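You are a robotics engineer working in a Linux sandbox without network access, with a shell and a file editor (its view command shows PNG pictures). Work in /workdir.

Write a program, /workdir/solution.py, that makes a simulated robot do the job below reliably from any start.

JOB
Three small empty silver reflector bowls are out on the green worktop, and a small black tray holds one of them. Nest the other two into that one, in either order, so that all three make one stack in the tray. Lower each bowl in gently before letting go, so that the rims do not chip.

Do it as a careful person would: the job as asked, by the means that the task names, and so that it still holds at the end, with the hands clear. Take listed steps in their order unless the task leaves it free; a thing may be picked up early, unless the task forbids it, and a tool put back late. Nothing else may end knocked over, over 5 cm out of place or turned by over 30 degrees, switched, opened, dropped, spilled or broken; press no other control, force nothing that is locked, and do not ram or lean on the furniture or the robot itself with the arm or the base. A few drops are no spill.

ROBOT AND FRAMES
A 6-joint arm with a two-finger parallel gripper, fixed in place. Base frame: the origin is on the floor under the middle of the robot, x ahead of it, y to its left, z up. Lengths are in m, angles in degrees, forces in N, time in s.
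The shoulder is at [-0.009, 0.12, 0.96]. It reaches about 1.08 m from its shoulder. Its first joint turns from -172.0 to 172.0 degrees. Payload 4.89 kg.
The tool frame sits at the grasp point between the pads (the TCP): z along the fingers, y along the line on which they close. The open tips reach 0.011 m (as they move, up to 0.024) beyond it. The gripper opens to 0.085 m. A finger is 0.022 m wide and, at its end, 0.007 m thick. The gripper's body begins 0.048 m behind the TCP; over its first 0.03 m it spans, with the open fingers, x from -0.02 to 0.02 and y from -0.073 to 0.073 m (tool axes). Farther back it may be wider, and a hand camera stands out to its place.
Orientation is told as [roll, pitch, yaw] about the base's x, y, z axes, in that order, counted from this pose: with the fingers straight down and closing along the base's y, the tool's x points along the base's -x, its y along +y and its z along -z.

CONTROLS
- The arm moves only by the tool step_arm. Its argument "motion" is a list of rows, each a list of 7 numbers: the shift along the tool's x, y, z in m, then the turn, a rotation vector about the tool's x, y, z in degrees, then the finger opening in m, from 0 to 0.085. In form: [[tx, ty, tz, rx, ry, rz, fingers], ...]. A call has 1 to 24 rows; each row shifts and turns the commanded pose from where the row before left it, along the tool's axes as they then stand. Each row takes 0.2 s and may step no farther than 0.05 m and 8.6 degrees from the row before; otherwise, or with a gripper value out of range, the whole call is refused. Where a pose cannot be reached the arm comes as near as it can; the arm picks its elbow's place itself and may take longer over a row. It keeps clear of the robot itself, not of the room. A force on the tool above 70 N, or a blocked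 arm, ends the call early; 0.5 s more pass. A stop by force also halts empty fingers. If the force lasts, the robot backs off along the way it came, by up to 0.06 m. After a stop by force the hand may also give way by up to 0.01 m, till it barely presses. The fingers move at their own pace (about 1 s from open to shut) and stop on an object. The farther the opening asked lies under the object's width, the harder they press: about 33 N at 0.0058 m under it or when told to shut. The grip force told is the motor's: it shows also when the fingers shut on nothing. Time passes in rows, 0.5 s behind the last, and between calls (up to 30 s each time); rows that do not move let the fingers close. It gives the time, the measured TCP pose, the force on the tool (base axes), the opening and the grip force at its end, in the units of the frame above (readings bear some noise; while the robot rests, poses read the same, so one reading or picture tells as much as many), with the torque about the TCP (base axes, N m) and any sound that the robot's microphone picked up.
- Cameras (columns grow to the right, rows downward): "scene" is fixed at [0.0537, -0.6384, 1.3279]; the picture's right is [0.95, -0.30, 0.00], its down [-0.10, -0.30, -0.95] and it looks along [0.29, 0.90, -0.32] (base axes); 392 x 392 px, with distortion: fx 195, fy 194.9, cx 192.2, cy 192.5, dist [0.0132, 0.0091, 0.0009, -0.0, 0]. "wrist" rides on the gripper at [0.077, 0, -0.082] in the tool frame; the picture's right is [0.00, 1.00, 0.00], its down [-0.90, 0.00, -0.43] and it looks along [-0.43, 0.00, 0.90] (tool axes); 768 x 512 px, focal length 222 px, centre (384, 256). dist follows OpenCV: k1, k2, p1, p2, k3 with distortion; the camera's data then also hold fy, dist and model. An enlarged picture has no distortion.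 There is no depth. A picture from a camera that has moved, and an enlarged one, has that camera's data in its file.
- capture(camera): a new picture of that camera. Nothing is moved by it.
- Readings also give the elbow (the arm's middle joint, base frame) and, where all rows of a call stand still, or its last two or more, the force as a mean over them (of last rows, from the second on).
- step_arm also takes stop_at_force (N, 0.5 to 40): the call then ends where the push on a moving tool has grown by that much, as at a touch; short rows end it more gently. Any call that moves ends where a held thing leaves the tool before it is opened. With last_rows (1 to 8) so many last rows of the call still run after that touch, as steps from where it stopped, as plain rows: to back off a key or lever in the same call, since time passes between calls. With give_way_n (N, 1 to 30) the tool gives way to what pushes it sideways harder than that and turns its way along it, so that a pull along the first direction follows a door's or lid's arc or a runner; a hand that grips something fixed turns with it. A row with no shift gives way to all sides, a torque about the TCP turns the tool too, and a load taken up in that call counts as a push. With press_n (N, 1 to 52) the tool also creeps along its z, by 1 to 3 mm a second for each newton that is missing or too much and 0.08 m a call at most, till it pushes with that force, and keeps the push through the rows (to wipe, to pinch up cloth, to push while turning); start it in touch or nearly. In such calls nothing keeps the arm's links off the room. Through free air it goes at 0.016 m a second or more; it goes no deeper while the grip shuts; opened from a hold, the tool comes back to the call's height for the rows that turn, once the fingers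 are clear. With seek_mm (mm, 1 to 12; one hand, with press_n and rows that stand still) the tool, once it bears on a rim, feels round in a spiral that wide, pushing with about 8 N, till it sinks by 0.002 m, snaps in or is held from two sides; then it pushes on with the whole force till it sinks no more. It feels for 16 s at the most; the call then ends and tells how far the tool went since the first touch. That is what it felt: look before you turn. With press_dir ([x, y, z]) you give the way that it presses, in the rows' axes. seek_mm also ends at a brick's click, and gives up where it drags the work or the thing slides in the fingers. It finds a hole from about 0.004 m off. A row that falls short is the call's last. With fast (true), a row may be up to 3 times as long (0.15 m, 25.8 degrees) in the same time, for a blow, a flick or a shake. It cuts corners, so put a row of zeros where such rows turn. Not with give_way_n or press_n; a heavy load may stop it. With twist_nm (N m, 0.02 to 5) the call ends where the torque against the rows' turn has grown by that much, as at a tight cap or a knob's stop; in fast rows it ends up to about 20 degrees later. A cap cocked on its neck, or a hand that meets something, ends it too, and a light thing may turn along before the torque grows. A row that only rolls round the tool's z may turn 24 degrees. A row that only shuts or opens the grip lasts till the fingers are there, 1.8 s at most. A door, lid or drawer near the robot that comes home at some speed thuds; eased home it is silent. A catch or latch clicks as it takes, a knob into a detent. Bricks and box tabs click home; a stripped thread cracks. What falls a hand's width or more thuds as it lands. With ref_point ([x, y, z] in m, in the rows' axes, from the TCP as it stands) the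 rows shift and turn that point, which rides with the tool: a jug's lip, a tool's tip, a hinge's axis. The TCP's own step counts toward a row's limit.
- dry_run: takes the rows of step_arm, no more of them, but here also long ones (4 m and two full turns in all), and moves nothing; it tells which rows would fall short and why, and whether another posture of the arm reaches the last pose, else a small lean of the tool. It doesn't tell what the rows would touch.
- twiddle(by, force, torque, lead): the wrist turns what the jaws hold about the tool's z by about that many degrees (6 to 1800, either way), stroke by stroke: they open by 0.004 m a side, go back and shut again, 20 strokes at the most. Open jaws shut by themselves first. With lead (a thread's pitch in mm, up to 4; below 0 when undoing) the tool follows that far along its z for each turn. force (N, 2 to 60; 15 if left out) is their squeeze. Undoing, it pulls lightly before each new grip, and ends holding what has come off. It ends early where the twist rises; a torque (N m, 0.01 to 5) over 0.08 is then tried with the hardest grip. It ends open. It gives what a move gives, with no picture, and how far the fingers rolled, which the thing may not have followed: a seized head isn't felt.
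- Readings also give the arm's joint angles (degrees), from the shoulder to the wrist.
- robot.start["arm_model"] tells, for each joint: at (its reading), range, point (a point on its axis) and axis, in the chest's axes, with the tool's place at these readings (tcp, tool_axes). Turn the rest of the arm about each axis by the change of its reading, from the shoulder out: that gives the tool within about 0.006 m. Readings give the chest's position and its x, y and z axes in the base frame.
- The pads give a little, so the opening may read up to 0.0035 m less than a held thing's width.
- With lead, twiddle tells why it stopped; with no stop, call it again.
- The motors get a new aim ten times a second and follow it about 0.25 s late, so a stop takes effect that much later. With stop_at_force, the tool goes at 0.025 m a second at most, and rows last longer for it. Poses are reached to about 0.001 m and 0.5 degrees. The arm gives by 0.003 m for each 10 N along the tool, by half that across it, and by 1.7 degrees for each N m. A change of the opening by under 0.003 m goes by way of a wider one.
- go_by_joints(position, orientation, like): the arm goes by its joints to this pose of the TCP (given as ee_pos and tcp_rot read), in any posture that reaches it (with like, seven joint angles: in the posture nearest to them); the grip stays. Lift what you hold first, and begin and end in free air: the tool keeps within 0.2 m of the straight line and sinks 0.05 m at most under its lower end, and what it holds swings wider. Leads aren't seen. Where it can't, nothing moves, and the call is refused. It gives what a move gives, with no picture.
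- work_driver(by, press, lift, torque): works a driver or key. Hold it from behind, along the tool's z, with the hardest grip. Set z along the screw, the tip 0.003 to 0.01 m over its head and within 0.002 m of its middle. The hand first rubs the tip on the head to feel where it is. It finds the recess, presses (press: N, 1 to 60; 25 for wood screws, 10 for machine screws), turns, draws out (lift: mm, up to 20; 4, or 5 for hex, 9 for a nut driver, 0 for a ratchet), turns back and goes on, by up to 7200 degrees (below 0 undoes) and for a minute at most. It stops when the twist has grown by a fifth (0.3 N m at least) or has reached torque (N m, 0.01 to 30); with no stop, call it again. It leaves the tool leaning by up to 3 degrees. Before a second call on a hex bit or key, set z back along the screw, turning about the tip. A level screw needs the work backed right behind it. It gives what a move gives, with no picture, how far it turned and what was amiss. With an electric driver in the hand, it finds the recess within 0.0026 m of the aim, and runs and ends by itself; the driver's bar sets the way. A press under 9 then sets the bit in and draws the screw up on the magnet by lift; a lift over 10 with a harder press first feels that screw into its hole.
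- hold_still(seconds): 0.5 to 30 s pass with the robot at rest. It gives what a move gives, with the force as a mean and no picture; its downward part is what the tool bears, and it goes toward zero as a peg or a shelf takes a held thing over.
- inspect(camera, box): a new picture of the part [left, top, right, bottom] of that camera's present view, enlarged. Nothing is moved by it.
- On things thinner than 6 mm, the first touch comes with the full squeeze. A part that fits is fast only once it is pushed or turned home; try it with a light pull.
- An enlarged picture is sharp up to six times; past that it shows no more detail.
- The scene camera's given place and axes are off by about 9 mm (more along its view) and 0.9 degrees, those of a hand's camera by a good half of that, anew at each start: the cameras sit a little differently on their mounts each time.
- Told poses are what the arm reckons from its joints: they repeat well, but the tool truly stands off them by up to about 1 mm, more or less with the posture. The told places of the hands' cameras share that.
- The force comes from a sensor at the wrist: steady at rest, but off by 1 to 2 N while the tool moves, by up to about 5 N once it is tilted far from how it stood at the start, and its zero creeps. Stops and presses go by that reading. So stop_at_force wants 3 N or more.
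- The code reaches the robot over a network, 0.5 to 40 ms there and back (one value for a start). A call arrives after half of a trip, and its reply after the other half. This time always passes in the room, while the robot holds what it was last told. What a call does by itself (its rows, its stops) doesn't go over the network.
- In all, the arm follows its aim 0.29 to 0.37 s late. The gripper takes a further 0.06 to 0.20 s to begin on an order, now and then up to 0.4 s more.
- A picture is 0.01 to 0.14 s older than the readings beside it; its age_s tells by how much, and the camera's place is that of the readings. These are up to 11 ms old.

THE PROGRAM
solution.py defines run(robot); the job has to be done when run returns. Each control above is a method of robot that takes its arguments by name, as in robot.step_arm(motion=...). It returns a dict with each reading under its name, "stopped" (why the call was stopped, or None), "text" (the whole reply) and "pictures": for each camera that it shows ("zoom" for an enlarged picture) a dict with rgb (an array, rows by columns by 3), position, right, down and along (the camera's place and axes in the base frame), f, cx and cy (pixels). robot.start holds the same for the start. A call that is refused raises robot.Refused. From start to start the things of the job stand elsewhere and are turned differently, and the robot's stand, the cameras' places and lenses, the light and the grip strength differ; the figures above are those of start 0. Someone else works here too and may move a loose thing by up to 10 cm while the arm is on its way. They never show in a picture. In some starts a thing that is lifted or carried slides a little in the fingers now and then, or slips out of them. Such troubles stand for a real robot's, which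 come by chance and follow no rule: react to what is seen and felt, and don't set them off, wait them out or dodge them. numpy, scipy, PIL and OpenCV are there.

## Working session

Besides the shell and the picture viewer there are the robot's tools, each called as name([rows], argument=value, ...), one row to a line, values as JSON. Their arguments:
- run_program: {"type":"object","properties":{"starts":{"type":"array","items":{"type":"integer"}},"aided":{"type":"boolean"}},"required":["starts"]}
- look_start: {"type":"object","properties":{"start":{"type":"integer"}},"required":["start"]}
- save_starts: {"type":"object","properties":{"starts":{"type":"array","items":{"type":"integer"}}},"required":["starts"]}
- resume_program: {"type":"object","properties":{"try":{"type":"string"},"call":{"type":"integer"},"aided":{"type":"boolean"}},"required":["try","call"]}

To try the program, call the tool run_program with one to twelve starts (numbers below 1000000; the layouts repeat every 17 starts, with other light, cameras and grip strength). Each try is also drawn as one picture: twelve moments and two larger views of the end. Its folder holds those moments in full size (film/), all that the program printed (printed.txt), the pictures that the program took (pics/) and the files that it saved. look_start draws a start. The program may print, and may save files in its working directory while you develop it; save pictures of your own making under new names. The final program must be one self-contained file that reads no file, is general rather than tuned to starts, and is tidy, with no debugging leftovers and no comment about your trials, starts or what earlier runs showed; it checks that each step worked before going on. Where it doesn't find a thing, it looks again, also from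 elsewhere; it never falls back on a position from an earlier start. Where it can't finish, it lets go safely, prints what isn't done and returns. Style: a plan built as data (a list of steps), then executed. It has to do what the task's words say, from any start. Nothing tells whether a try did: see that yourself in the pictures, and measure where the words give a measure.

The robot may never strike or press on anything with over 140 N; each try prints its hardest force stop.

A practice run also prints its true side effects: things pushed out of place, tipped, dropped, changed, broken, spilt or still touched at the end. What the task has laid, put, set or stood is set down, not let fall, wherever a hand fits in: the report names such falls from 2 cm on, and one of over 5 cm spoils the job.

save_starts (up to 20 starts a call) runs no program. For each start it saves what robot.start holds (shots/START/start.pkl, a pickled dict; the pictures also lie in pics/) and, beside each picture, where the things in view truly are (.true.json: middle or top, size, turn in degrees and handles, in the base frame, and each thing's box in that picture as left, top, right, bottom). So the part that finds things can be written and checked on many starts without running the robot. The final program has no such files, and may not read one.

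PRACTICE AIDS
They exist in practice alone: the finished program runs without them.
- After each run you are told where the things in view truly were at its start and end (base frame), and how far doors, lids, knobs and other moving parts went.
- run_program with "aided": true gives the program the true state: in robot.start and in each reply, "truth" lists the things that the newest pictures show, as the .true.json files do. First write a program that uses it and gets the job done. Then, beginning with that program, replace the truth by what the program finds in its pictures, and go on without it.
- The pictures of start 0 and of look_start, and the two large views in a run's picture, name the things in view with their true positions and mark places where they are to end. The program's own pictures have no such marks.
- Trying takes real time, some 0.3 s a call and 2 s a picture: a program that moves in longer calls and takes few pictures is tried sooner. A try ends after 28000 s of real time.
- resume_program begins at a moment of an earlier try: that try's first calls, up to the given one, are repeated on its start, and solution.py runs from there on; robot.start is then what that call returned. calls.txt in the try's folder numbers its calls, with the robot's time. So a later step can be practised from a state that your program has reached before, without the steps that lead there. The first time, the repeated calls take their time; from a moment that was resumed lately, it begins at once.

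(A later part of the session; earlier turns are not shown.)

run_program(starts=[500196,500197,500198,500199,500200,500201,500202,500203,500204,500205,500206,500207])

```text
start 500196: the program ran to its end; ended at 85 s after 72 calls; force stops 0; side effects: none; picture: runs/021_start500196/film.png
truly, at the start (base frame, m): reflector middle [0.746, 0.586, 0.773], turned 121.0 degrees; reflector middle [0.651, 0.58, 0.777], turned -45.0 degrees; reflector middle [0.555, 0.561, 0.773], turned 161.0 degrees
truly, at the end (base frame, m): reflector middle [0.651, 0.58, 0.784], turned 115.0 degrees; reflector middle [0.651, 0.58, 0.777], turned -45.0 degrees; reflector middle [0.651, 0.58, 0.792], turned 171.0 degrees; bit box middle [0.651, 0.58, 0.771], turned -45.0 degrees; yellow-ringed torch plug slider middle [0.831, 0.614, 0.789], slid to 0.0 (shut 0.0, open 0.016); green-ringed torch middle [0.813, 0.721, 0.783], turned -47.0 degrees; unscrewed torch middle [0.735, 0.792, 0.783], turned -44.0 degrees; yellow-ringed torch middle [0.873, 0.661, 0.783], turned 138.0 degrees; yellow-ringed torch switch middle [0.888, 0.677, 0.804], slid to -0.0 (shut 0.0, open 0.005); unscrewed torch middle [0.675, 0.852, 0.783], turned -49.0 degrees; lens ring middle [0.872, 0.776, 0.791], turned -47.0 degrees; unscrewed torch middle [0.615, 0.912, 0.783], turned -41.0 degrees; wiping cloth middle [0.97, 0.525, 0.761], its own corners [[0.874, 0.522, 0.761], [0.969, 0.439, 0.763], [1.059, 0.525, 0.764], [0.966, 0.609, 0.762]], 100% lying open
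truly, parts that move: yellow-ringed torch plug slider slides from 0 (shut) to 16 (open) mm: 0 at the start, 0 to 0 on the way, 0 at the end; yellow-ringed torch switch slides from 0 (shut) to 5 (open) mm: -0 at the start, -0 to -0 on the way, -0 at the end; tester power switch turns from -12 (shut) to 12 (open) degrees: -12 at the start, -12 to -12 on the way, -12 at the end; green-ringed torch plug slider slides from 0 (shut) to 16 (open) mm: 0 at the start, 0 to 0 on the way, 0 at the end; torch plug slider slides from 0 (shut) to 16 (open) mm: 0 at the start, 0 to 0 on the way, 0 at the end
All 3 bowls are nested in the tray.

start 500197: the program ran to its end; ended at 98 s after 88 calls; force stops 0; side effects: none; picture: runs/021_start500197/film.png
truly, at the start (base frame, m): reflector middle [0.439, 0.934, 0.773], turned 121.0 degrees; reflector middle [0.615, 0.615, 0.777], turned -45.0 degrees; reflector middle [0.665, 0.472, 0.773], turned -176.0 degrees; bit box middle [0.615, 0.615, 0.771], turned -45.0 degrees
truly, at the end (base frame, m): reflector middle [0.615, 0.615, 0.791], turned 116.0 degrees; reflector middle [0.615, 0.615, 0.777], turned -46.0 degrees; reflector middle [0.615, 0.615, 0.784], turned -152.0 degrees; bit box middle [0.615, 0.615, 0.771], turned -45.0 degrees; green-ringed torch middle [0.777, 0.757, 0.783], turned -47.0 degrees; unscrewed torch middle [0.7, 0.828, 0.783], turned -44.0 degrees; yellow-ringed torch middle [0.838, 0.697, 0.783], turned 138.0 degrees; yellow-ringed torch switch middle [0.852, 0.713, 0.804], slid to -0.0 (shut 0.0, open 0.005); unscrewed torch middle [0.64, 0.888, 0.783], turned -49.0 degrees; lens ring middle [0.836, 0.812, 0.791], turned -47.0 degrees; wiping cloth middle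 [0.935, 0.561, 0.761], its own corners [[0.838, 0.558, 0.761], [0.934, 0.475, 0.763], [1.024, 0.561, 0.764], [0.93, 0.645, 0.762]], 100% lying open; unscrewed torch middle [0.579, 0.948, 0.783], turned -41.0 degrees; lens ring middle [0.891, 0.757, 0.791], turned 138.0 degrees
truly, parts that move: yellow-ringed torch plug slider slides from 0 (shut) to 16 (open) mm: 0 at the start, 0 to 0 on the way, 0 at the end; green-ringed torch plug slider slides from 0 (shut) to 16 (open) mm: 0 at the start, 0 to 0 on the way, 0 at the end; yellow-ringed torch switch slides from 0 (shut) to 5 (open) mm: -0 at the start, -0 to -0 on the way, -0 at the end; tester power switch turns from -12 (shut) to 12 (open) degrees: -12 at the start, -12 to -12 on the way, -12 at the end; torch plug slider slides from 0 (shut) to 16 (open) mm: 0 at the start, 0 to 0 on the way, 0 at the end
All 3 bowls are nested in the tray.

start 500198: the program ran to its end; ended at 84 s after 73 calls; force stops 0; side effects: none; picture: runs/021_start500198/film.png
truly, at the start (base frame, m): reflector middle [0.481, 0.666, 0.773], turned -169.0 degrees; reflector middle [0.615, 0.544, 0.777], turned -45.0 degrees; reflector middle [0.622, 0.378, 0.773], turned 66.0 degrees
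truly, at the end (base frame, m): reflector middle [0.615, 0.545, 0.791], turned -155.0 degrees; reflector middle [0.615, 0.545, 0.777], turned -45.0 degrees; reflector middle [0.615, 0.545, 0.784], turned 70.0 degrees; bit box middle [0.615, 0.544, 0.771], turned -45.0 degrees; yellow-ringed torch plug slider middle [0.796, 0.579, 0.789], slid to 0.0 (shut 0.0, open 0.016); green-ringed torch middle [0.777, 0.686, 0.783], turned -47.0 degrees; unscrewed torch middle [0.7, 0.757, 0.783], turned -44.0 degrees; yellow-ringed torch middle [0.838, 0.626, 0.783], turned 138.0 degrees; yellow-ringed torch switch middle [0.852, 0.642, 0.804], slid to -0.0 (shut 0.0, open 0.005); unscrewed torch middle [0.64, 0.817, 0.783], turned -49.0 degrees; lens ring middle [0.836, 0.741, 0.791], turned -47.0 degrees; unscrewed torch middle [0.58, 0.877, 0.783], turned -41.0 degrees; wiping cloth middle [0.935, 0.49, 0.761], its own corners [[0.839, 0.487, 0.761], [0.934, 0.404, 0.763], [1.024, 0.49, 0.764], [0.93, 0.574, 0.762]], 100% lying open
truly, parts that move: yellow-ringed torch plug slider slides from 0 (shut) to 16 (open) mm: 0 at the start, 0 to 0 on the way, 0 at the end; yellow-ringed torch switch slides from 0 (shut) to 5 (open) mm: -0 at the start, -0 to -0 on the way, -0 at the end; green-ringed torch plug slider slides from 0 (shut) to 16 (open) mm: 0 at the start, 0 to 0 on the way, 0 at the end
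All 3 bowls are nested in the tray.

start 500199: the program ran to its end; ended at 78 s after 72 calls; force stops 0; side effects: none; picture: runs/021_start500199/film.png
truly, at the start (base frame, m): reflector middle [0.593, 0.535, 0.773], turned 65.0 degrees; reflector middle [0.651, 0.58, 0.777], turned -45.0 degrees; reflector middle [0.692, 0.648, 0.773], turned 56.0 degrees
truly, at the end (base frame, m): reflector middle [0.651, 0.58, 0.784], turned 64.0 degrees; reflector middle [0.651, 0.58, 0.777], turned -45.0 degrees; reflector middle [0.651, 0.58, 0.792], turned 55.0 degrees; bit box middle [0.651, 0.58, 0.771], turned -45.0 degrees; yellow-ringed torch plug slider middle [0.831, 0.614, 0.789], slid to 0.0 (shut 0.0, open 0.016); green-ringed torch middle [0.813, 0.721, 0.783], turned -47.0 degrees; unscrewed torch middle [0.735, 0.792, 0.783], turned -44.0 degrees; yellow-ringed torch middle [0.873, 0.661, 0.783], turned 138.0 degrees; yellow-ringed torch switch middle [0.888, 0.677, 0.804], slid to -0.0 (shut 0.0, open 0.005); unscrewed torch middle [0.675, 0.852, 0.783], turned -49.0 degrees; lens ring middle [0.872, 0.776, 0.791], turned -47.0 degrees; unscrewed torch middle [0.615, 0.912, 0.783], turned -41.0 degrees; wiping cloth middle [0.97, 0.525, 0.761], its own corners [[0.874, 0.522, 0.761], [0.969, 0.439, 0.763], [1.059, 0.525, 0.764], [0.966, 0.609, 0.762]], 100% lying open
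truly, parts that move: green-ringed torch plug slider slides from 0 (shut) to 16 (open) mm: 0 at the start, 0 to 0 on the way, 0 at the end; torch plug slider slides from 0 (shut) to 16 (open) mm: 0 at the start, 0 to 0 on the way, 0 at the end; yellow-ringed torch switch slides from 0 (shut) to 5 (open) mm: -0 at the start, -0 to -0 on the way, -0 at the end; yellow-ringed torch plug slider slides from 0 (shut) to 16 (open) mm: 0 at the start, 0 to 0 on the way, 0 at the end; tester power switch turns from -12 (shut) to 12 (open) degrees: -12 at the start, -12 to -12 on the way, -12 at the end
All 3 bowls are nested in the tray.

start 500200: the program ran to its end; ended at 93 s after 79 calls; force stops 0; side effects: none; picture: runs/021_start500200/film.png
truly, at the start (base frame, m): reflector middle [0.532, 0.807, 0.773], turned -119.0 degrees; reflector middle [0.727, 0.492, 0.773], turned -14.0 degrees
truly, at the end (base frame, m): reflector middle [0.651, 0.65, 0.791], turned -147.0 degrees; reflector middle [0.651, 0.65, 0.777], turned -45.0 degrees; reflector middle [0.651, 0.65, 0.784], turned 3.0 degrees; bit box middle [0.651, 0.651, 0.771], turned -45.0 degrees; green-ringed torch middle [0.813, 0.792, 0.783], turned -47.0 degrees; unscrewed torch middle [0.735, 0.863, 0.783], turned -44.0 degrees; yellow-ringed torch middle [0.873, 0.732, 0.783], turned 138.0 degrees; yellow-ringed torch switch middle [0.888, 0.748, 0.804], slid to -0.0 (shut 0.0, open 0.005); unscrewed torch middle [0.675, 0.923, 0.783], turned -49.0 degrees; lens ring middle [0.872, 0.847, 0.791], turned -47.0 degrees; wiping cloth middle [0.97, 0.596, 0.761], its own corners [[0.874, 0.593, 0.761], [0.969, 0.51, 0.763], [1.059, 0.596, 0.764], [0.966, 0.68, 0.762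]], 100% lying open; unscrewed torch middle [0.615, 0.983, 0.783], turned -41.0 degrees; lens ring middle [0.927, 0.792, 0.791], turned 138.0 degrees
truly, parts that move: yellow-ringed torch plug slider slides from 0 (shut) to 16 (open) mm: 0 at the start, 0 to 0 on the way, 0 at the end; yellow-ringed torch switch slides from 0 (shut) to 5 (open) mm: -0 at the start, -0 to -0 on the way, -0 at the end; torch plug slider slides from 0 (shut) to 16 (open) mm: 0 at the start, 0 to 0 on the way, 0 at the end; green-ringed torch plug slider slides from 0 (shut) to 16 (open) mm: 0 at the start, 0 to 0 on the way, 0 at the end
All 3 bowls are nested in the tray.

start 500201: the program ran to its end; ended at 93 s after 82 calls; force stops 0; side effects: none; picture: runs/021_start500201/film.png
truly, at the start (base frame, m): reflector middle [0.379, 0.899, 0.773], turned 50.0 degrees; reflector middle [0.58, 0.58, 0.777], turned -45.0 degrees; reflector middle [0.481, 0.505, 0.773], turned -175.0 degrees
truly, at the end (base frame, m): reflector middle [0.58, 0.58, 0.791], turned 27.0 degrees; reflector middle [0.58, 0.58, 0.777], turned -44.0 degrees; reflector middle [0.58, 0.58, 0.783], turned -179.0 degrees; bit box middle [0.58, 0.58, 0.771], turned -45.0 degrees; green-ringed torch middle [0.742, 0.721, 0.783], turned -47.0 degrees; unscrewed torch middle [0.665, 0.792, 0.783], turned -44.0 degrees; yellow-ringed torch middle [0.803, 0.661, 0.783], turned 138.0 degrees; yellow-ringed torch switch middle [0.817, 0.677, 0.804], slid to -0.0 (shut 0.0, open 0.005); unscrewed torch middle [0.605, 0.852, 0.783], turned -49.0 degrees; lens ring middle [0.801, 0.776, 0.791], turned -47.0 degrees; wiping cloth middle [0.9, 0.525, 0.761], its own corners [[0.803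, 0.522, 0.761], [0.899, 0.439, 0.763], [0.989, 0.525, 0.764], [0.895, 0.609, 0.762]], 100% lying open; unscrewed torch middle [0.544, 0.912, 0.783], turned -41.0 degrees; lens ring middle [0.856, 0.721, 0.791], turned 138.0 degrees
truly, parts that move: yellow-ringed torch plug slider slides from 0 (shut) to 16 (open) mm: 0 at the start, 0 to 0 on the way, 0 at the end; yellow-ringed torch switch slides from 0 (shut) to 5 (open) mm: -0 at the start, -0 to -0 on the way, -0 at the end; green-ringed torch plug slider slides from 0 (shut) to 16 (open) mm: 0 at the start, 0 to 0 on the way, 0 at the end
All 3 bowls are nested in the tray.

start 500202: the program ran to its end; ended at 86 s after 74 calls; force stops 0; side effects: none; picture: runs/021_start500202/film.png
truly, at the start (base frame, m): reflector middle [0.564, 0.614, 0.773], turned -119.0 degrees; reflector middle [0.651, 0.58, 0.777], turned -45.0 degrees; reflector middle [0.788, 0.339, 0.773], turned -167.0 degrees
truly, at the end (base frame, m): reflector middle [0.651, 0.58, 0.784], turned -84.0 degrees; reflector middle [0.651, 0.58, 0.777], turned -45.0 degrees; reflector middle [0.651, 0.58, 0.791], turned -148.0 degrees; bit box middle [0.651, 0.58, 0.771], turned -45.0 degrees; yellow-ringed torch plug slider middle [0.831, 0.614, 0.789], slid to 0.0 (shut 0.0, open 0.016); green-ringed torch middle [0.813, 0.721, 0.783], turned -47.0 degrees; unscrewed torch middle [0.735, 0.792, 0.783], turned -44.0 degrees; yellow-ringed torch middle [0.873, 0.661, 0.783], turned 138.0 degrees; yellow-ringed torch switch middle [0.888, 0.677, 0.804], slid to -0.0 (shut 0.0, open 0.005); unscrewed torch middle [0.675, 0.852, 0.783], turned -49.0 degrees; lens ring middle [0.872, 0.776, 0.791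], turned -47.0 degrees; unscrewed torch middle [0.615, 0.912, 0.783], turned -41.0 degrees; wiping cloth middle [0.97, 0.525, 0.761], its own corners [[0.874, 0.522, 0.761], [0.969, 0.439, 0.763], [1.059, 0.525, 0.764], [0.966, 0.609, 0.762]], 100% lying open
truly, parts that move: yellow-ringed torch plug slider slides from 0 (shut) to 16 (open) mm: 0 at the start, 0 to 0 on the way, 0 at the end; green-ringed torch plug slider slides from 0 (shut) to 16 (open) mm: 0 at the start, 0 to 0 on the way, 0 at the end; yellow-ringed torch switch slides from 0 (shut) to 5 (open) mm: -0 at the start, -0 to -0 on the way, -0 at the end
All 3 bowls are nested in the tray.

start 500203: the program ran to its end; ended at 100 s after 79 calls; force stops 0; side effects: none; picture: runs/021_start500203/film.png
truly, at the start (base frame, m): reflector middle [0.482, 0.601, 0.773], turned -100.0 degrees; reflector middle [0.65, 0.58, 0.777], turned -45.0 degrees; reflector middle [0.817, 0.273, 0.773], turned 44.0 degrees
truly, at the end (base frame, m): reflector middle [0.65, 0.581, 0.791], turned -112.0 degrees; reflector middle [0.65, 0.581, 0.777], turned -45.0 degrees; reflector middle [0.65, 0.581, 0.784], turned 68.0 degrees; bit box middle [0.65, 0.58, 0.771], turned -45.0 degrees; green-ringed torch middle [0.813, 0.722, 0.783], turned -47.0 degrees; unscrewed torch middle [0.735, 0.792, 0.783], turned -44.0 degrees; yellow-ringed torch middle [0.873, 0.661, 0.783], turned 138.0 degrees; unscrewed torch middle [0.675, 0.852, 0.783], turned -49.0 degrees; lens ring middle [0.871, 0.777, 0.791], turned -47.0 degrees; unscrewed torch middle [0.615, 0.912, 0.783], turned -41.0 degrees; wiping cloth middle [0.97, 0.526, 0.761], its own corners [[0.874, 0.523,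 0.761], [0.969, 0.439, 0.763], [1.059, 0.525, 0.764], [0.965, 0.61, 0.762]], 100% lying open
truly, parts that move: yellow-ringed torch plug slider slides from 0 (shut) to 16 (open) mm: 0 at the start, 0 to 0 on the way, 0 at the end; yellow-ringed torch switch slides from 0 (shut) to 5 (open) mm: -0 at the start, -0 to -0 on the way, -0 at the end; green-ringed torch plug slider slides from 0 (shut) to 16 (open) mm: 0 at the start, 0 to 0 on the way, 0 at the end
All 3 bowls are nested in the tray.

start 500204: the program ran to its end; ended at 89 s after 78 calls; force stops 0; side effects: none; picture: runs/021_start500204/film.png
truly, at the start (base frame, m): reflector middle [0.436, 0.766, 0.773], turned 26.0 degrees; reflector middle [0.721, 0.58, 0.777], turned -45.0 degrees; reflector middle [0.912, 0.406, 0.773], turned 26.0 degrees; bit box middle [0.721, 0.58, 0.771], turned -45.0 degrees
truly, at the end (base frame, m): reflector middle [0.721, 0.58, 0.79], turned 2.0 degrees; reflector middle [0.721, 0.58, 0.777], turned -45.0 degrees; reflector middle [0.721, 0.58, 0.783], turned 45.0 degrees; bit box middle [0.721, 0.58, 0.771], turned -45.0 degrees; yellow-ringed torch plug slider middle [0.902, 0.614, 0.789], slid to 0.0 (shut 0.0, open 0.016); green-ringed torch middle [0.884, 0.721, 0.783], turned -47.0 degrees; unscrewed torch middle [0.806, 0.792, 0.783], turned -44.0 degrees; yellow-ringed torch middle [0.944, 0.661, 0.783], turned 138.0 degrees; yellow-ringed torch switch middle [0.958, 0.677, 0.804], slid to -0.0 (shut 0.0, open 0.005); unscrewed torch middle [0.746, 0.852, 0.783], turned -49.0 degrees; unscrewed torch middle [0.686, 0.912, 0.783], turned -41.0 degrees; lens ring middle [0.942, 0.776, 0.791], turned -47.0 degrees
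truly, parts that move: yellow-ringed torch switch slides from 0 (shut) to 5 (open) mm: -0 at the start, -0 to -0 on the way, -0 at the end; yellow-ringed torch plug slider slides from 0 (shut) to 16 (open) mm: 0 at the start, 0 to 0 on the way, 0 at the end; green-ringed torch plug slider slides from 0 (shut) to 16 (open) mm: 0 at the start, 0 to 0 on the way, 0 at the end; tester power switch turns from -12 (shut) to 12 (open) degrees: -12 at the start, -12 to -12 on the way, -12 at the end
All 3 bowls are nested in the tray.

start 500205: the program ran to its end; ended at 82 s after 73 calls; force stops 0; side effects: none; picture: runs/021_start500205/film.png
truly, at the start (base frame, m): reflector middle [0.527, 0.622, 0.773], turned 102.0 degrees; reflector middle [0.721, 0.58, 0.777], turned -45.0 degrees; reflector middle [0.687, 0.665, 0.773], turned 5.0 degrees
truly, at the end (base frame, m): reflector middle [0.722, 0.58, 0.791], turned 91.0 degrees; reflector middle [0.722, 0.58, 0.777], turned -45.0 degrees; reflector middle [0.722, 0.58, 0.784], turned -31.0 degrees; bit box middle [0.721, 0.579, 0.771], turned -45.0 degrees; yellow-ringed torch plug slider middle [0.902, 0.614, 0.789], slid to 0.0 (shut 0.0, open 0.016); green-ringed torch middle [0.884, 0.721, 0.783], turned -47.0 degrees; unscrewed torch middle [0.806, 0.792, 0.783], turned -44.0 degrees; yellow-ringed torch middle [0.944, 0.661, 0.783], turned 138.0 degrees; unscrewed torch middle [0.746, 0.852, 0.783], turned -49.0 degrees; unscrewed torch middle [0.686, 0.912, 0.783], turned -41.0 degrees; lens ring middle [0.942, 0.776, 0.791], turned -47.0 degrees
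truly, parts that move: yellow-ringed torch plug slider slides from 0 (shut) to 16 (open) mm: 0 at the start, 0 to 0 on the way, 0 at the end; yellow-ringed torch switch slides from 0 (shut) to 5 (open) mm: -0 at the start, -0 to -0 on the way, -0 at the end; torch plug slider slides from 0 (shut) to 16 (open) mm: 0 at the start, 0 to 0 on the way, 0 at the end; green-ringed torch plug slider slides from 0 (shut) to 16 (open) mm: 0 at the start, 0 to 0 on the way, 0 at the end; tester power switch turns from -12 (shut) to 12 (open) degrees: -12 at the start, -12 to -12 on the way, -12 at the end
All 3 bowls are nested in the tray.

start 500206: the program ran to its end; ended at 93 s after 80 calls; force stops 0; side effects: none; picture: runs/021_start500206/film.png
truly, at the start (base frame, m): reflector middle [0.445, 0.815, 0.773], turned -19.0 degrees; reflector middle [0.651, 0.58, 0.777], turned -45.0 degrees; reflector middle [0.569, 0.536, 0.773], turned -54.0 degrees
truly, at the end (base frame, m): reflector middle [0.651, 0.581, 0.791], turned -38.0 degrees; reflector middle [0.651, 0.581, 0.777], turned -45.0 degrees; reflector middle [0.651, 0.581, 0.784], turned -55.0 degrees; bit box middle [0.651, 0.58, 0.771], turned -45.0 degrees; yellow-ringed torch plug slider middle [0.831, 0.614, 0.789], slid to 0.0 (shut 0.0, open 0.016); green-ringed torch middle [0.813, 0.721, 0.783], turned -47.0 degrees; unscrewed torch middle [0.735, 0.792, 0.783], turned -44.0 degrees; yellow-ringed torch middle [0.873, 0.661, 0.783], turned 138.0 degrees; yellow-ringed torch switch middle [0.888, 0.677, 0.804], slid to -0.0 (shut 0.0, open 0.005); unscrewed torch middle [0.675, 0.852, 0.783], turned -49.0 degrees; lens ring middle [0.872, 0.776, 0.791], turned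 -47.0 degrees; unscrewed torch middle [0.615, 0.912, 0.783], turned -41.0 degrees; wiping cloth middle [0.97, 0.525, 0.761], its own corners [[0.874, 0.522, 0.761], [0.969, 0.439, 0.763], [1.059, 0.525, 0.764], [0.966, 0.609, 0.762]], 100% lying open
truly, parts that move: yellow-ringed torch plug slider slides from 0 (shut) to 16 (open) mm: 0 at the start, 0 to 0 on the way, 0 at the end; yellow-ringed torch switch slides from 0 (shut) to 5 (open) mm: -0 at the start, -0 to -0 on the way, -0 at the end; green-ringed torch plug slider slides from 0 (shut) to 16 (open) mm: 0 at the start, 0 to 0 on the way, 0 at the end; torch plug slider slides from 0 (shut) to 16 (open) mm: 0 at the start, 0 to 0 on the way, 0 at the end; tester power switch turns from -12 (shut) to 12 (open) degrees: -12 at the start, -12 to -12 on the way, -12 at the end
All 3 bowls are nested in the tray.

start 500207: the program ran to its end; ended at 88 s after 73 calls; force stops 0; side effects: none; picture: runs/021_start500207/film.png
truly, at the start (base frame, m): reflector middle [0.567, 0.642, 0.773], turned -81.0 degrees; reflector middle [0.651, 0.58, 0.777], turned -45.0 degrees; reflector middle [0.61, 0.454, 0.773], turned -158.0 degrees
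truly, at the end (base frame, m): reflector middle [0.65, 0.58, 0.784], turned -163.0 degrees; reflector middle [0.65, 0.58, 0.777], turned -45.0 degrees; reflector middle [0.65, 0.58, 0.792], turned 176.0 degrees; bit box middle [0.651, 0.58, 0.771], turned -45.0 degrees; yellow-ringed torch plug slider middle [0.831, 0.614, 0.789], slid to 0.0 (shut 0.0, open 0.016); green-ringed torch middle [0.813, 0.721, 0.783], turned -47.0 degrees; unscrewed torch middle [0.735, 0.792, 0.783], turned -44.0 degrees; yellow-ringed torch middle [0.873, 0.661, 0.783], turned 138.0 degrees; yellow-ringed torch switch middle [0.888, 0.677, 0.804], slid to -0.0 (shut 0.0, open 0.005); unscrewed torch middle [0.675, 0.852, 0.783], turned -49.0 degrees; lens ring middle [0.872, 0.776, 0.791], turned -47.0 degrees; unscrewed torch middle [0.615, 0.912, 0.783], turned -41.0 degrees; wiping cloth middle [0.97, 0.525, 0.761], its own corners [[0.874, 0.522, 0.761], [0.969, 0.439, 0.763], [1.059, 0.525, 0.764], [0.966, 0.609, 0.762]], 100% lying open
truly, parts that move: yellow-ringed torch switch slides from 0 (shut) to 5 (open) mm: -0 at the start, -0 to -0 on the way, -0 at the end; yellow-ringed torch plug slider slides from 0 (shut) to 16 (open) mm: 0 at the start, 0 to 0 on the way, 0 at the end; green-ringed torch plug slider slides from 0 (shut) to 16 (open) mm: 0 at the start, 0 to 0 on the way, 0 at the end
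All 3 bowls are nested in the tray.
```

```bash
cd /workdir; cmp dev/main.py solution.py && echo same
```

```text
same
```

run_program(starts=[500208,500209,500210,500211,500212])

```text
start 500208: the program ran to its end; ended at 100 s after 85 calls; force stops 0; side effects: none; picture: runs/022_start500208/film.png
truly, at the start (base frame, m): reflector middle [0.472, 0.8, 0.773], turned -2.0 degrees; reflector middle [0.686, 0.544, 0.777], turned -45.0 degrees; reflector middle [0.748, 0.356, 0.773], turned 65.0 degrees
truly, at the end (base frame, m): reflector middle [0.686, 0.545, 0.791], turned -24.0 degrees; reflector middle [0.686, 0.545, 0.777], turned -46.0 degrees; reflector middle [0.686, 0.545, 0.784], turned 79.0 degrees; bit box middle [0.686, 0.544, 0.771], turned -45.0 degrees; yellow-ringed torch plug slider middle [0.866, 0.579, 0.789], slid to 0.0 (shut 0.0, open 0.016); green-ringed torch middle [0.848, 0.686, 0.783], turned -47.0 degrees; unscrewed torch middle [0.771, 0.757, 0.783], turned -44.0 degrees; yellow-ringed torch middle [0.909, 0.626, 0.783], turned 138.0 degrees; yellow-ringed torch switch middle [0.923, 0.642, 0.804], slid to -0.0 (shut 0.0, open 0.005); unscrewed torch middle [0.711, 0.817, 0.783], turned -49.0 degrees; unscrewed torch middle [0.65, 0.877, 0.783], turned -41.0 degrees; lens ring middle [0.907, 0.741, 0.791], turned -47.0 degrees
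truly, parts that move: yellow-ringed torch plug slider slides from 0 (shut) to 16 (open) mm: 0 at the start, 0 to 0 on the way, 0 at the end; yellow-ringed torch switch slides from 0 (shut) to 5 (open) mm: -0 at the start, -0 to -0 on the way, -0 at the end; green-ringed torch plug slider slides from 0 (shut) to 16 (open) mm: 0 at the start, 0 to 0 on the way, 0 at the end; tester power switch turns from -12 (shut) to 12 (open) degrees: -12 at the start, -12 to -12 on the way, -12 at the end; torch plug slider slides from 0 (shut) to 16 (open) mm: 0 at the start, 0 to 0 on the way, 0 at the end
All 3 bowls are nested in the tray.

start 500209: the program ran to its end; ended at 88 s after 74 calls; force stops 0; side effects: none; picture: runs/022_start500209/film.png
truly, at the start (base frame, m): reflector middle [0.424, 0.715, 0.773], turned 70.0 degrees; reflector middle [0.686, 0.544, 0.777], turned -45.0 degrees; reflector middle [0.766, 0.384, 0.773], turned 3.0 degrees
truly, at the end (base frame, m): reflector middle [0.686, 0.544, 0.791], turned 48.0 degrees; reflector middle [0.686, 0.544, 0.777], turned -45.0 degrees; reflector middle [0.686, 0.544, 0.784], turned 14.0 degrees; bit box middle [0.686, 0.544, 0.771], turned -45.0 degrees; yellow-ringed torch plug slider middle [0.866, 0.579, 0.789], slid to 0.0 (shut 0.0, open 0.016); green-ringed torch middle [0.848, 0.686, 0.783], turned -47.0 degrees; unscrewed torch middle [0.771, 0.757, 0.783], turned -44.0 degrees; yellow-ringed torch middle [0.909, 0.626, 0.783], turned 138.0 degrees; yellow-ringed torch switch middle [0.923, 0.642, 0.804], slid to -0.0 (shut 0.0, open 0.005); unscrewed torch middle [0.711, 0.817, 0.783], turned -49.0 degrees; unscrewed torch middle [0.65, 0.877, 0.783], turned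 -41.0 degrees; lens ring middle [0.907, 0.741, 0.791], turned -47.0 degrees
truly, parts that move: yellow-ringed torch plug slider slides from 0 (shut) to 16 (open) mm: 0 at the start, 0 to 0 on the way, 0 at the end; yellow-ringed torch switch slides from 0 (shut) to 5 (open) mm: -0 at the start, -0 to -0 on the way, -0 at the end; green-ringed torch plug slider slides from 0 (shut) to 16 (open) mm: 0 at the start, 0 to 0 on the way, 0 at the end; tester power switch turns from -12 (shut) to 12 (open) degrees: -12 at the start, -12 to -12 on the way, -12 at the end; torch plug slider slides from 0 (shut) to 16 (open) mm: 0 at the start, 0 to 0 on the way, 0 at the end
All 3 bowls are nested in the tray.

start 500210: the program ran to its end; ended at 98 s after 81 calls; force stops 0; side effects: none; picture: runs/022_start500210/film.png
truly, at the start (base frame, m): reflector middle [0.498, 0.823, 0.773], turned 159.0 degrees; reflector middle [0.686, 0.544, 0.777], turned -45.0 degrees; reflector middle [0.722, 0.361, 0.773], turned -57.0 degrees
truly, at the end (base frame, m): reflector middle [0.686, 0.544, 0.79], turned 139.0 degrees; reflector middle [0.686, 0.544, 0.777], turned -45.0 degrees; reflector middle [0.686, 0.544, 0.784], turned -40.0 degrees; bit box middle [0.686, 0.544, 0.771], turned -45.0 degrees; yellow-ringed torch plug slider middle [0.866, 0.579, 0.789], slid to 0.0 (shut 0.0, open 0.016); green-ringed torch middle [0.848, 0.686, 0.783], turned -47.0 degrees; unscrewed torch middle [0.771, 0.757, 0.783], turned -44.0 degrees; yellow-ringed torch middle [0.909, 0.626, 0.783], turned 138.0 degrees; yellow-ringed torch switch middle [0.923, 0.642, 0.804], slid to -0.0 (shut 0.0, open 0.005); unscrewed torch middle [0.711, 0.817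, 0.783], turned -49.0 degrees; unscrewed torch middle [0.65, 0.877, 0.783], turned -41.0 degrees; lens ring middle [0.907, 0.741, 0.791], turned -47.0 degrees
truly, parts that move: yellow-ringed torch plug slider slides from 0 (shut) to 16 (open) mm: 0 at the start, 0 to 0 on the way, 0 at the end; yellow-ringed torch switch slides from 0 (shut) to 5 (open) mm: -0 at the start, -0 to -0 on the way, -0 at the end; green-ringed torch plug slider slides from 0 (shut) to 16 (open) mm: 0 at the start, 0 to 0 on the way, 0 at the end; tester power switch turns from -12 (shut) to 12 (open) degrees: -12 at the start, -12 to -12 on the way, -12 at the end
All 3 bowls are nested in the tray.

start 500211: the program ran to its end; ended at 91 s after 73 calls; force stops 0; side effects: none; picture: runs/022_start500211/film.png
truly, at the start (base frame, m): reflector middle [0.622, 0.68, 0.773], turned -88.0 degrees; reflector middle [0.686, 0.615, 0.777], turned -45.0 degrees; reflector middle [0.895, 0.499, 0.773], turned -104.0 degrees
truly, at the end (base frame, m): reflector middle [0.686, 0.615, 0.784], turned -154.0 degrees; reflector middle [0.686, 0.615, 0.777], turned -45.0 degrees; reflector middle [0.686, 0.615, 0.792], turned -91.0 degrees; bit box middle [0.686, 0.615, 0.771], turned -45.0 degrees; yellow-ringed torch plug slider middle [0.866, 0.65, 0.789], slid to 0.0 (shut 0.0, open 0.016); green-ringed torch middle [0.848, 0.757, 0.783], turned -47.0 degrees; unscrewed torch middle [0.771, 0.827, 0.783], turned -44.0 degrees; yellow-ringed torch middle [0.909, 0.696, 0.783], turned 138.0 degrees; yellow-ringed torch switch middle [0.923, 0.713, 0.804], slid to -0.0 (shut 0.0, open 0.005); unscrewed torch middle [0.711, 0.887, 0.783], turned -49.0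 degrees; lens ring middle [0.907, 0.812, 0.791], turned -47.0 degrees; unscrewed torch middle [0.65, 0.947, 0.783], turned -41.0 degrees; wiping cloth middle [1.006, 0.561, 0.761], its own corners [[0.909, 0.558, 0.761], [1.005, 0.474, 0.763], [1.095, 0.56, 0.764], [1.001, 0.645, 0.762]], 100% lying open
truly, parts that move: yellow-ringed torch switch slides from 0 (shut) to 5 (open) mm: -0 at the start, -0 to -0 on the way, -0 at the end; yellow-ringed torch plug slider slides from 0 (shut) to 16 (open) mm: 0 at the start, 0 to 0 on the way, 0 at the end; green-ringed torch plug slider slides from 0 (shut) to 16 (open) mm: 0 at the start, 0 to 0 on the way, 0 at the end; tester power switch turns from -12 (shut) to 12 (open) degrees: -12 at the start, -12 to -12 on the way, -12 at the end; torch plug slider slides from 0 (shut) to 16 (open) mm: 0 at the start, 0 to 0 on the way, 0 at the end
All 3 bowls are nested in the tray.

start 500212: the program ran to its end; ended at 88 s after 79 calls; force stops 0; side effects: none; picture: runs/022_start500212/film.png
truly, at the start (base frame, m): reflector middle [0.5, 0.825, 0.773], turned -15.0 degrees; reflector middle [0.686, 0.615, 0.777], turned -45.0 degrees; reflector middle [0.778, 0.402, 0.773], turned -75.0 degrees
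truly, at the end (base frame, m): reflector middle [0.686, 0.616, 0.792], turned -31.0 degrees; reflector middle [0.686, 0.616, 0.777], turned -45.0 degrees; reflector middle [0.686, 0.616, 0.784], turned -60.0 degrees; bit box middle [0.686, 0.615, 0.771], turned -45.0 degrees; yellow-ringed torch plug slider middle [0.866, 0.65, 0.789], slid to 0.0 (shut 0.0, open 0.016); green-ringed torch middle [0.848, 0.757, 0.783], turned -47.0 degrees; unscrewed torch middle [0.77, 0.828, 0.783], turned -44.0 degrees; yellow-ringed torch middle [0.908, 0.697, 0.783], turned 138.0 degrees; yellow-ringed torch switch middle [0.923, 0.713, 0.804], slid to -0.0 (shut 0.0, open 0.005); unscrewed torch middle [0.71, 0.888, 0.783], turned -49.0 degrees; lens ring middle [0.907, 0.812, 0.791], turned -47.0 degrees; unscrewed torch middle [0.65, 0.948, 0.783], turned -41.0 degrees; wiping cloth middle [1.006, 0.561, 0.761], its own corners [[0.909, 0.558, 0.761], [1.004, 0.475, 0.763], [1.095, 0.561, 0.764], [1.001, 0.645, 0.762]], 100% lying open
truly, parts that move: yellow-ringed torch plug slider slides from 0 (shut) to 16 (open) mm: 0 at the start, 0 to 0 on the way, 0 at the end; yellow-ringed torch switch slides from 0 (shut) to 5 (open) mm: -0 at the start, -0 to -0 on the way, -0 at the end; tester power switch turns from -12 (shut) to 12 (open) degrees: -12 at the start, -12 to -12 on the way, -12 at the end; green-ringed torch plug slider slides from 0 (shut) to 16 (open) mm: 0 at the start, 0 to 0 on the way, 0 at the end
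All 3 bowls are nested in the tray.
```

View /workdir/runs/021_start500203/film.png

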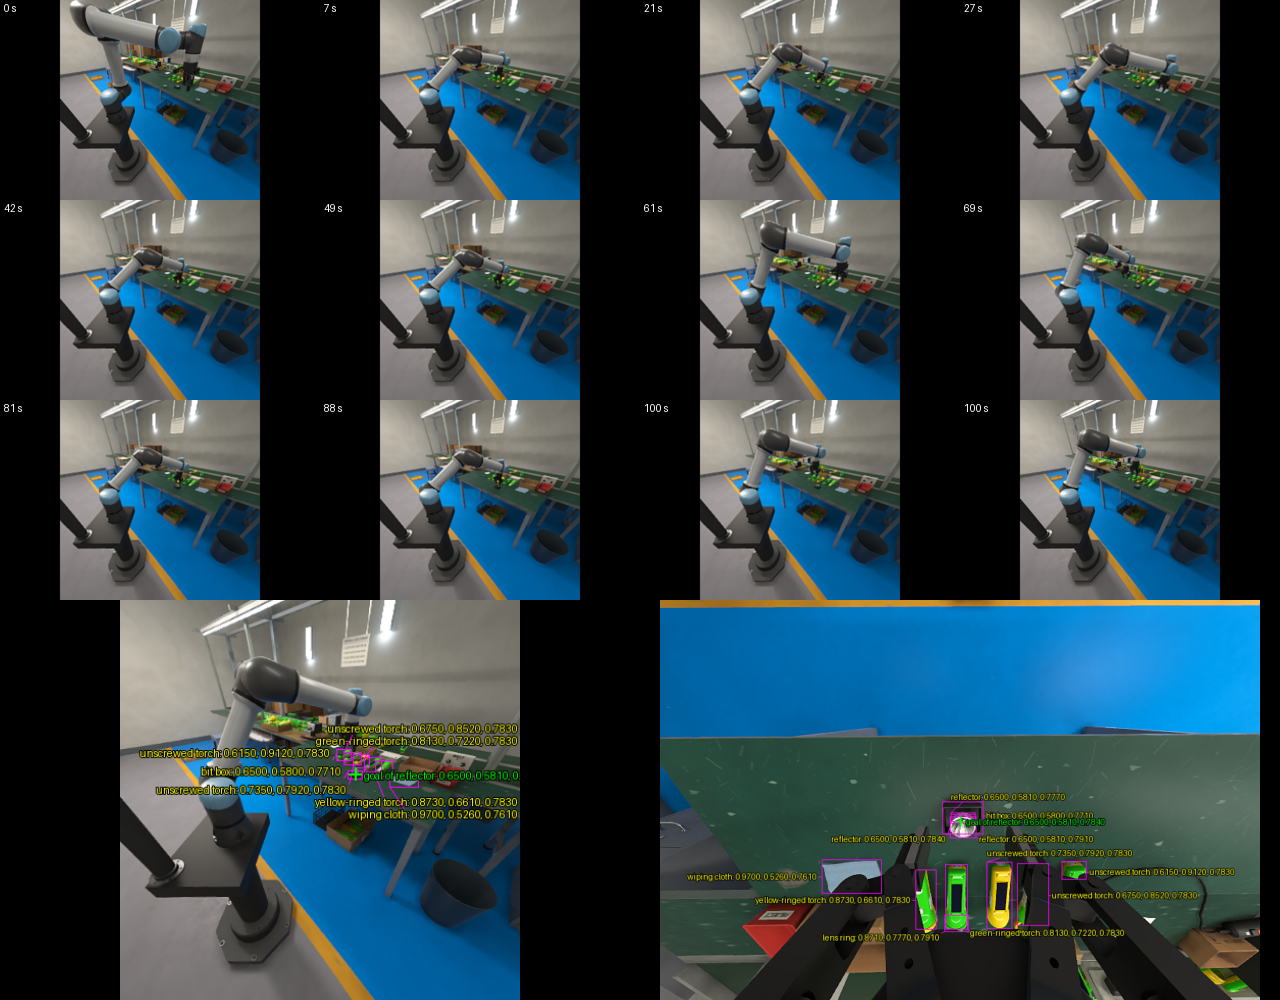

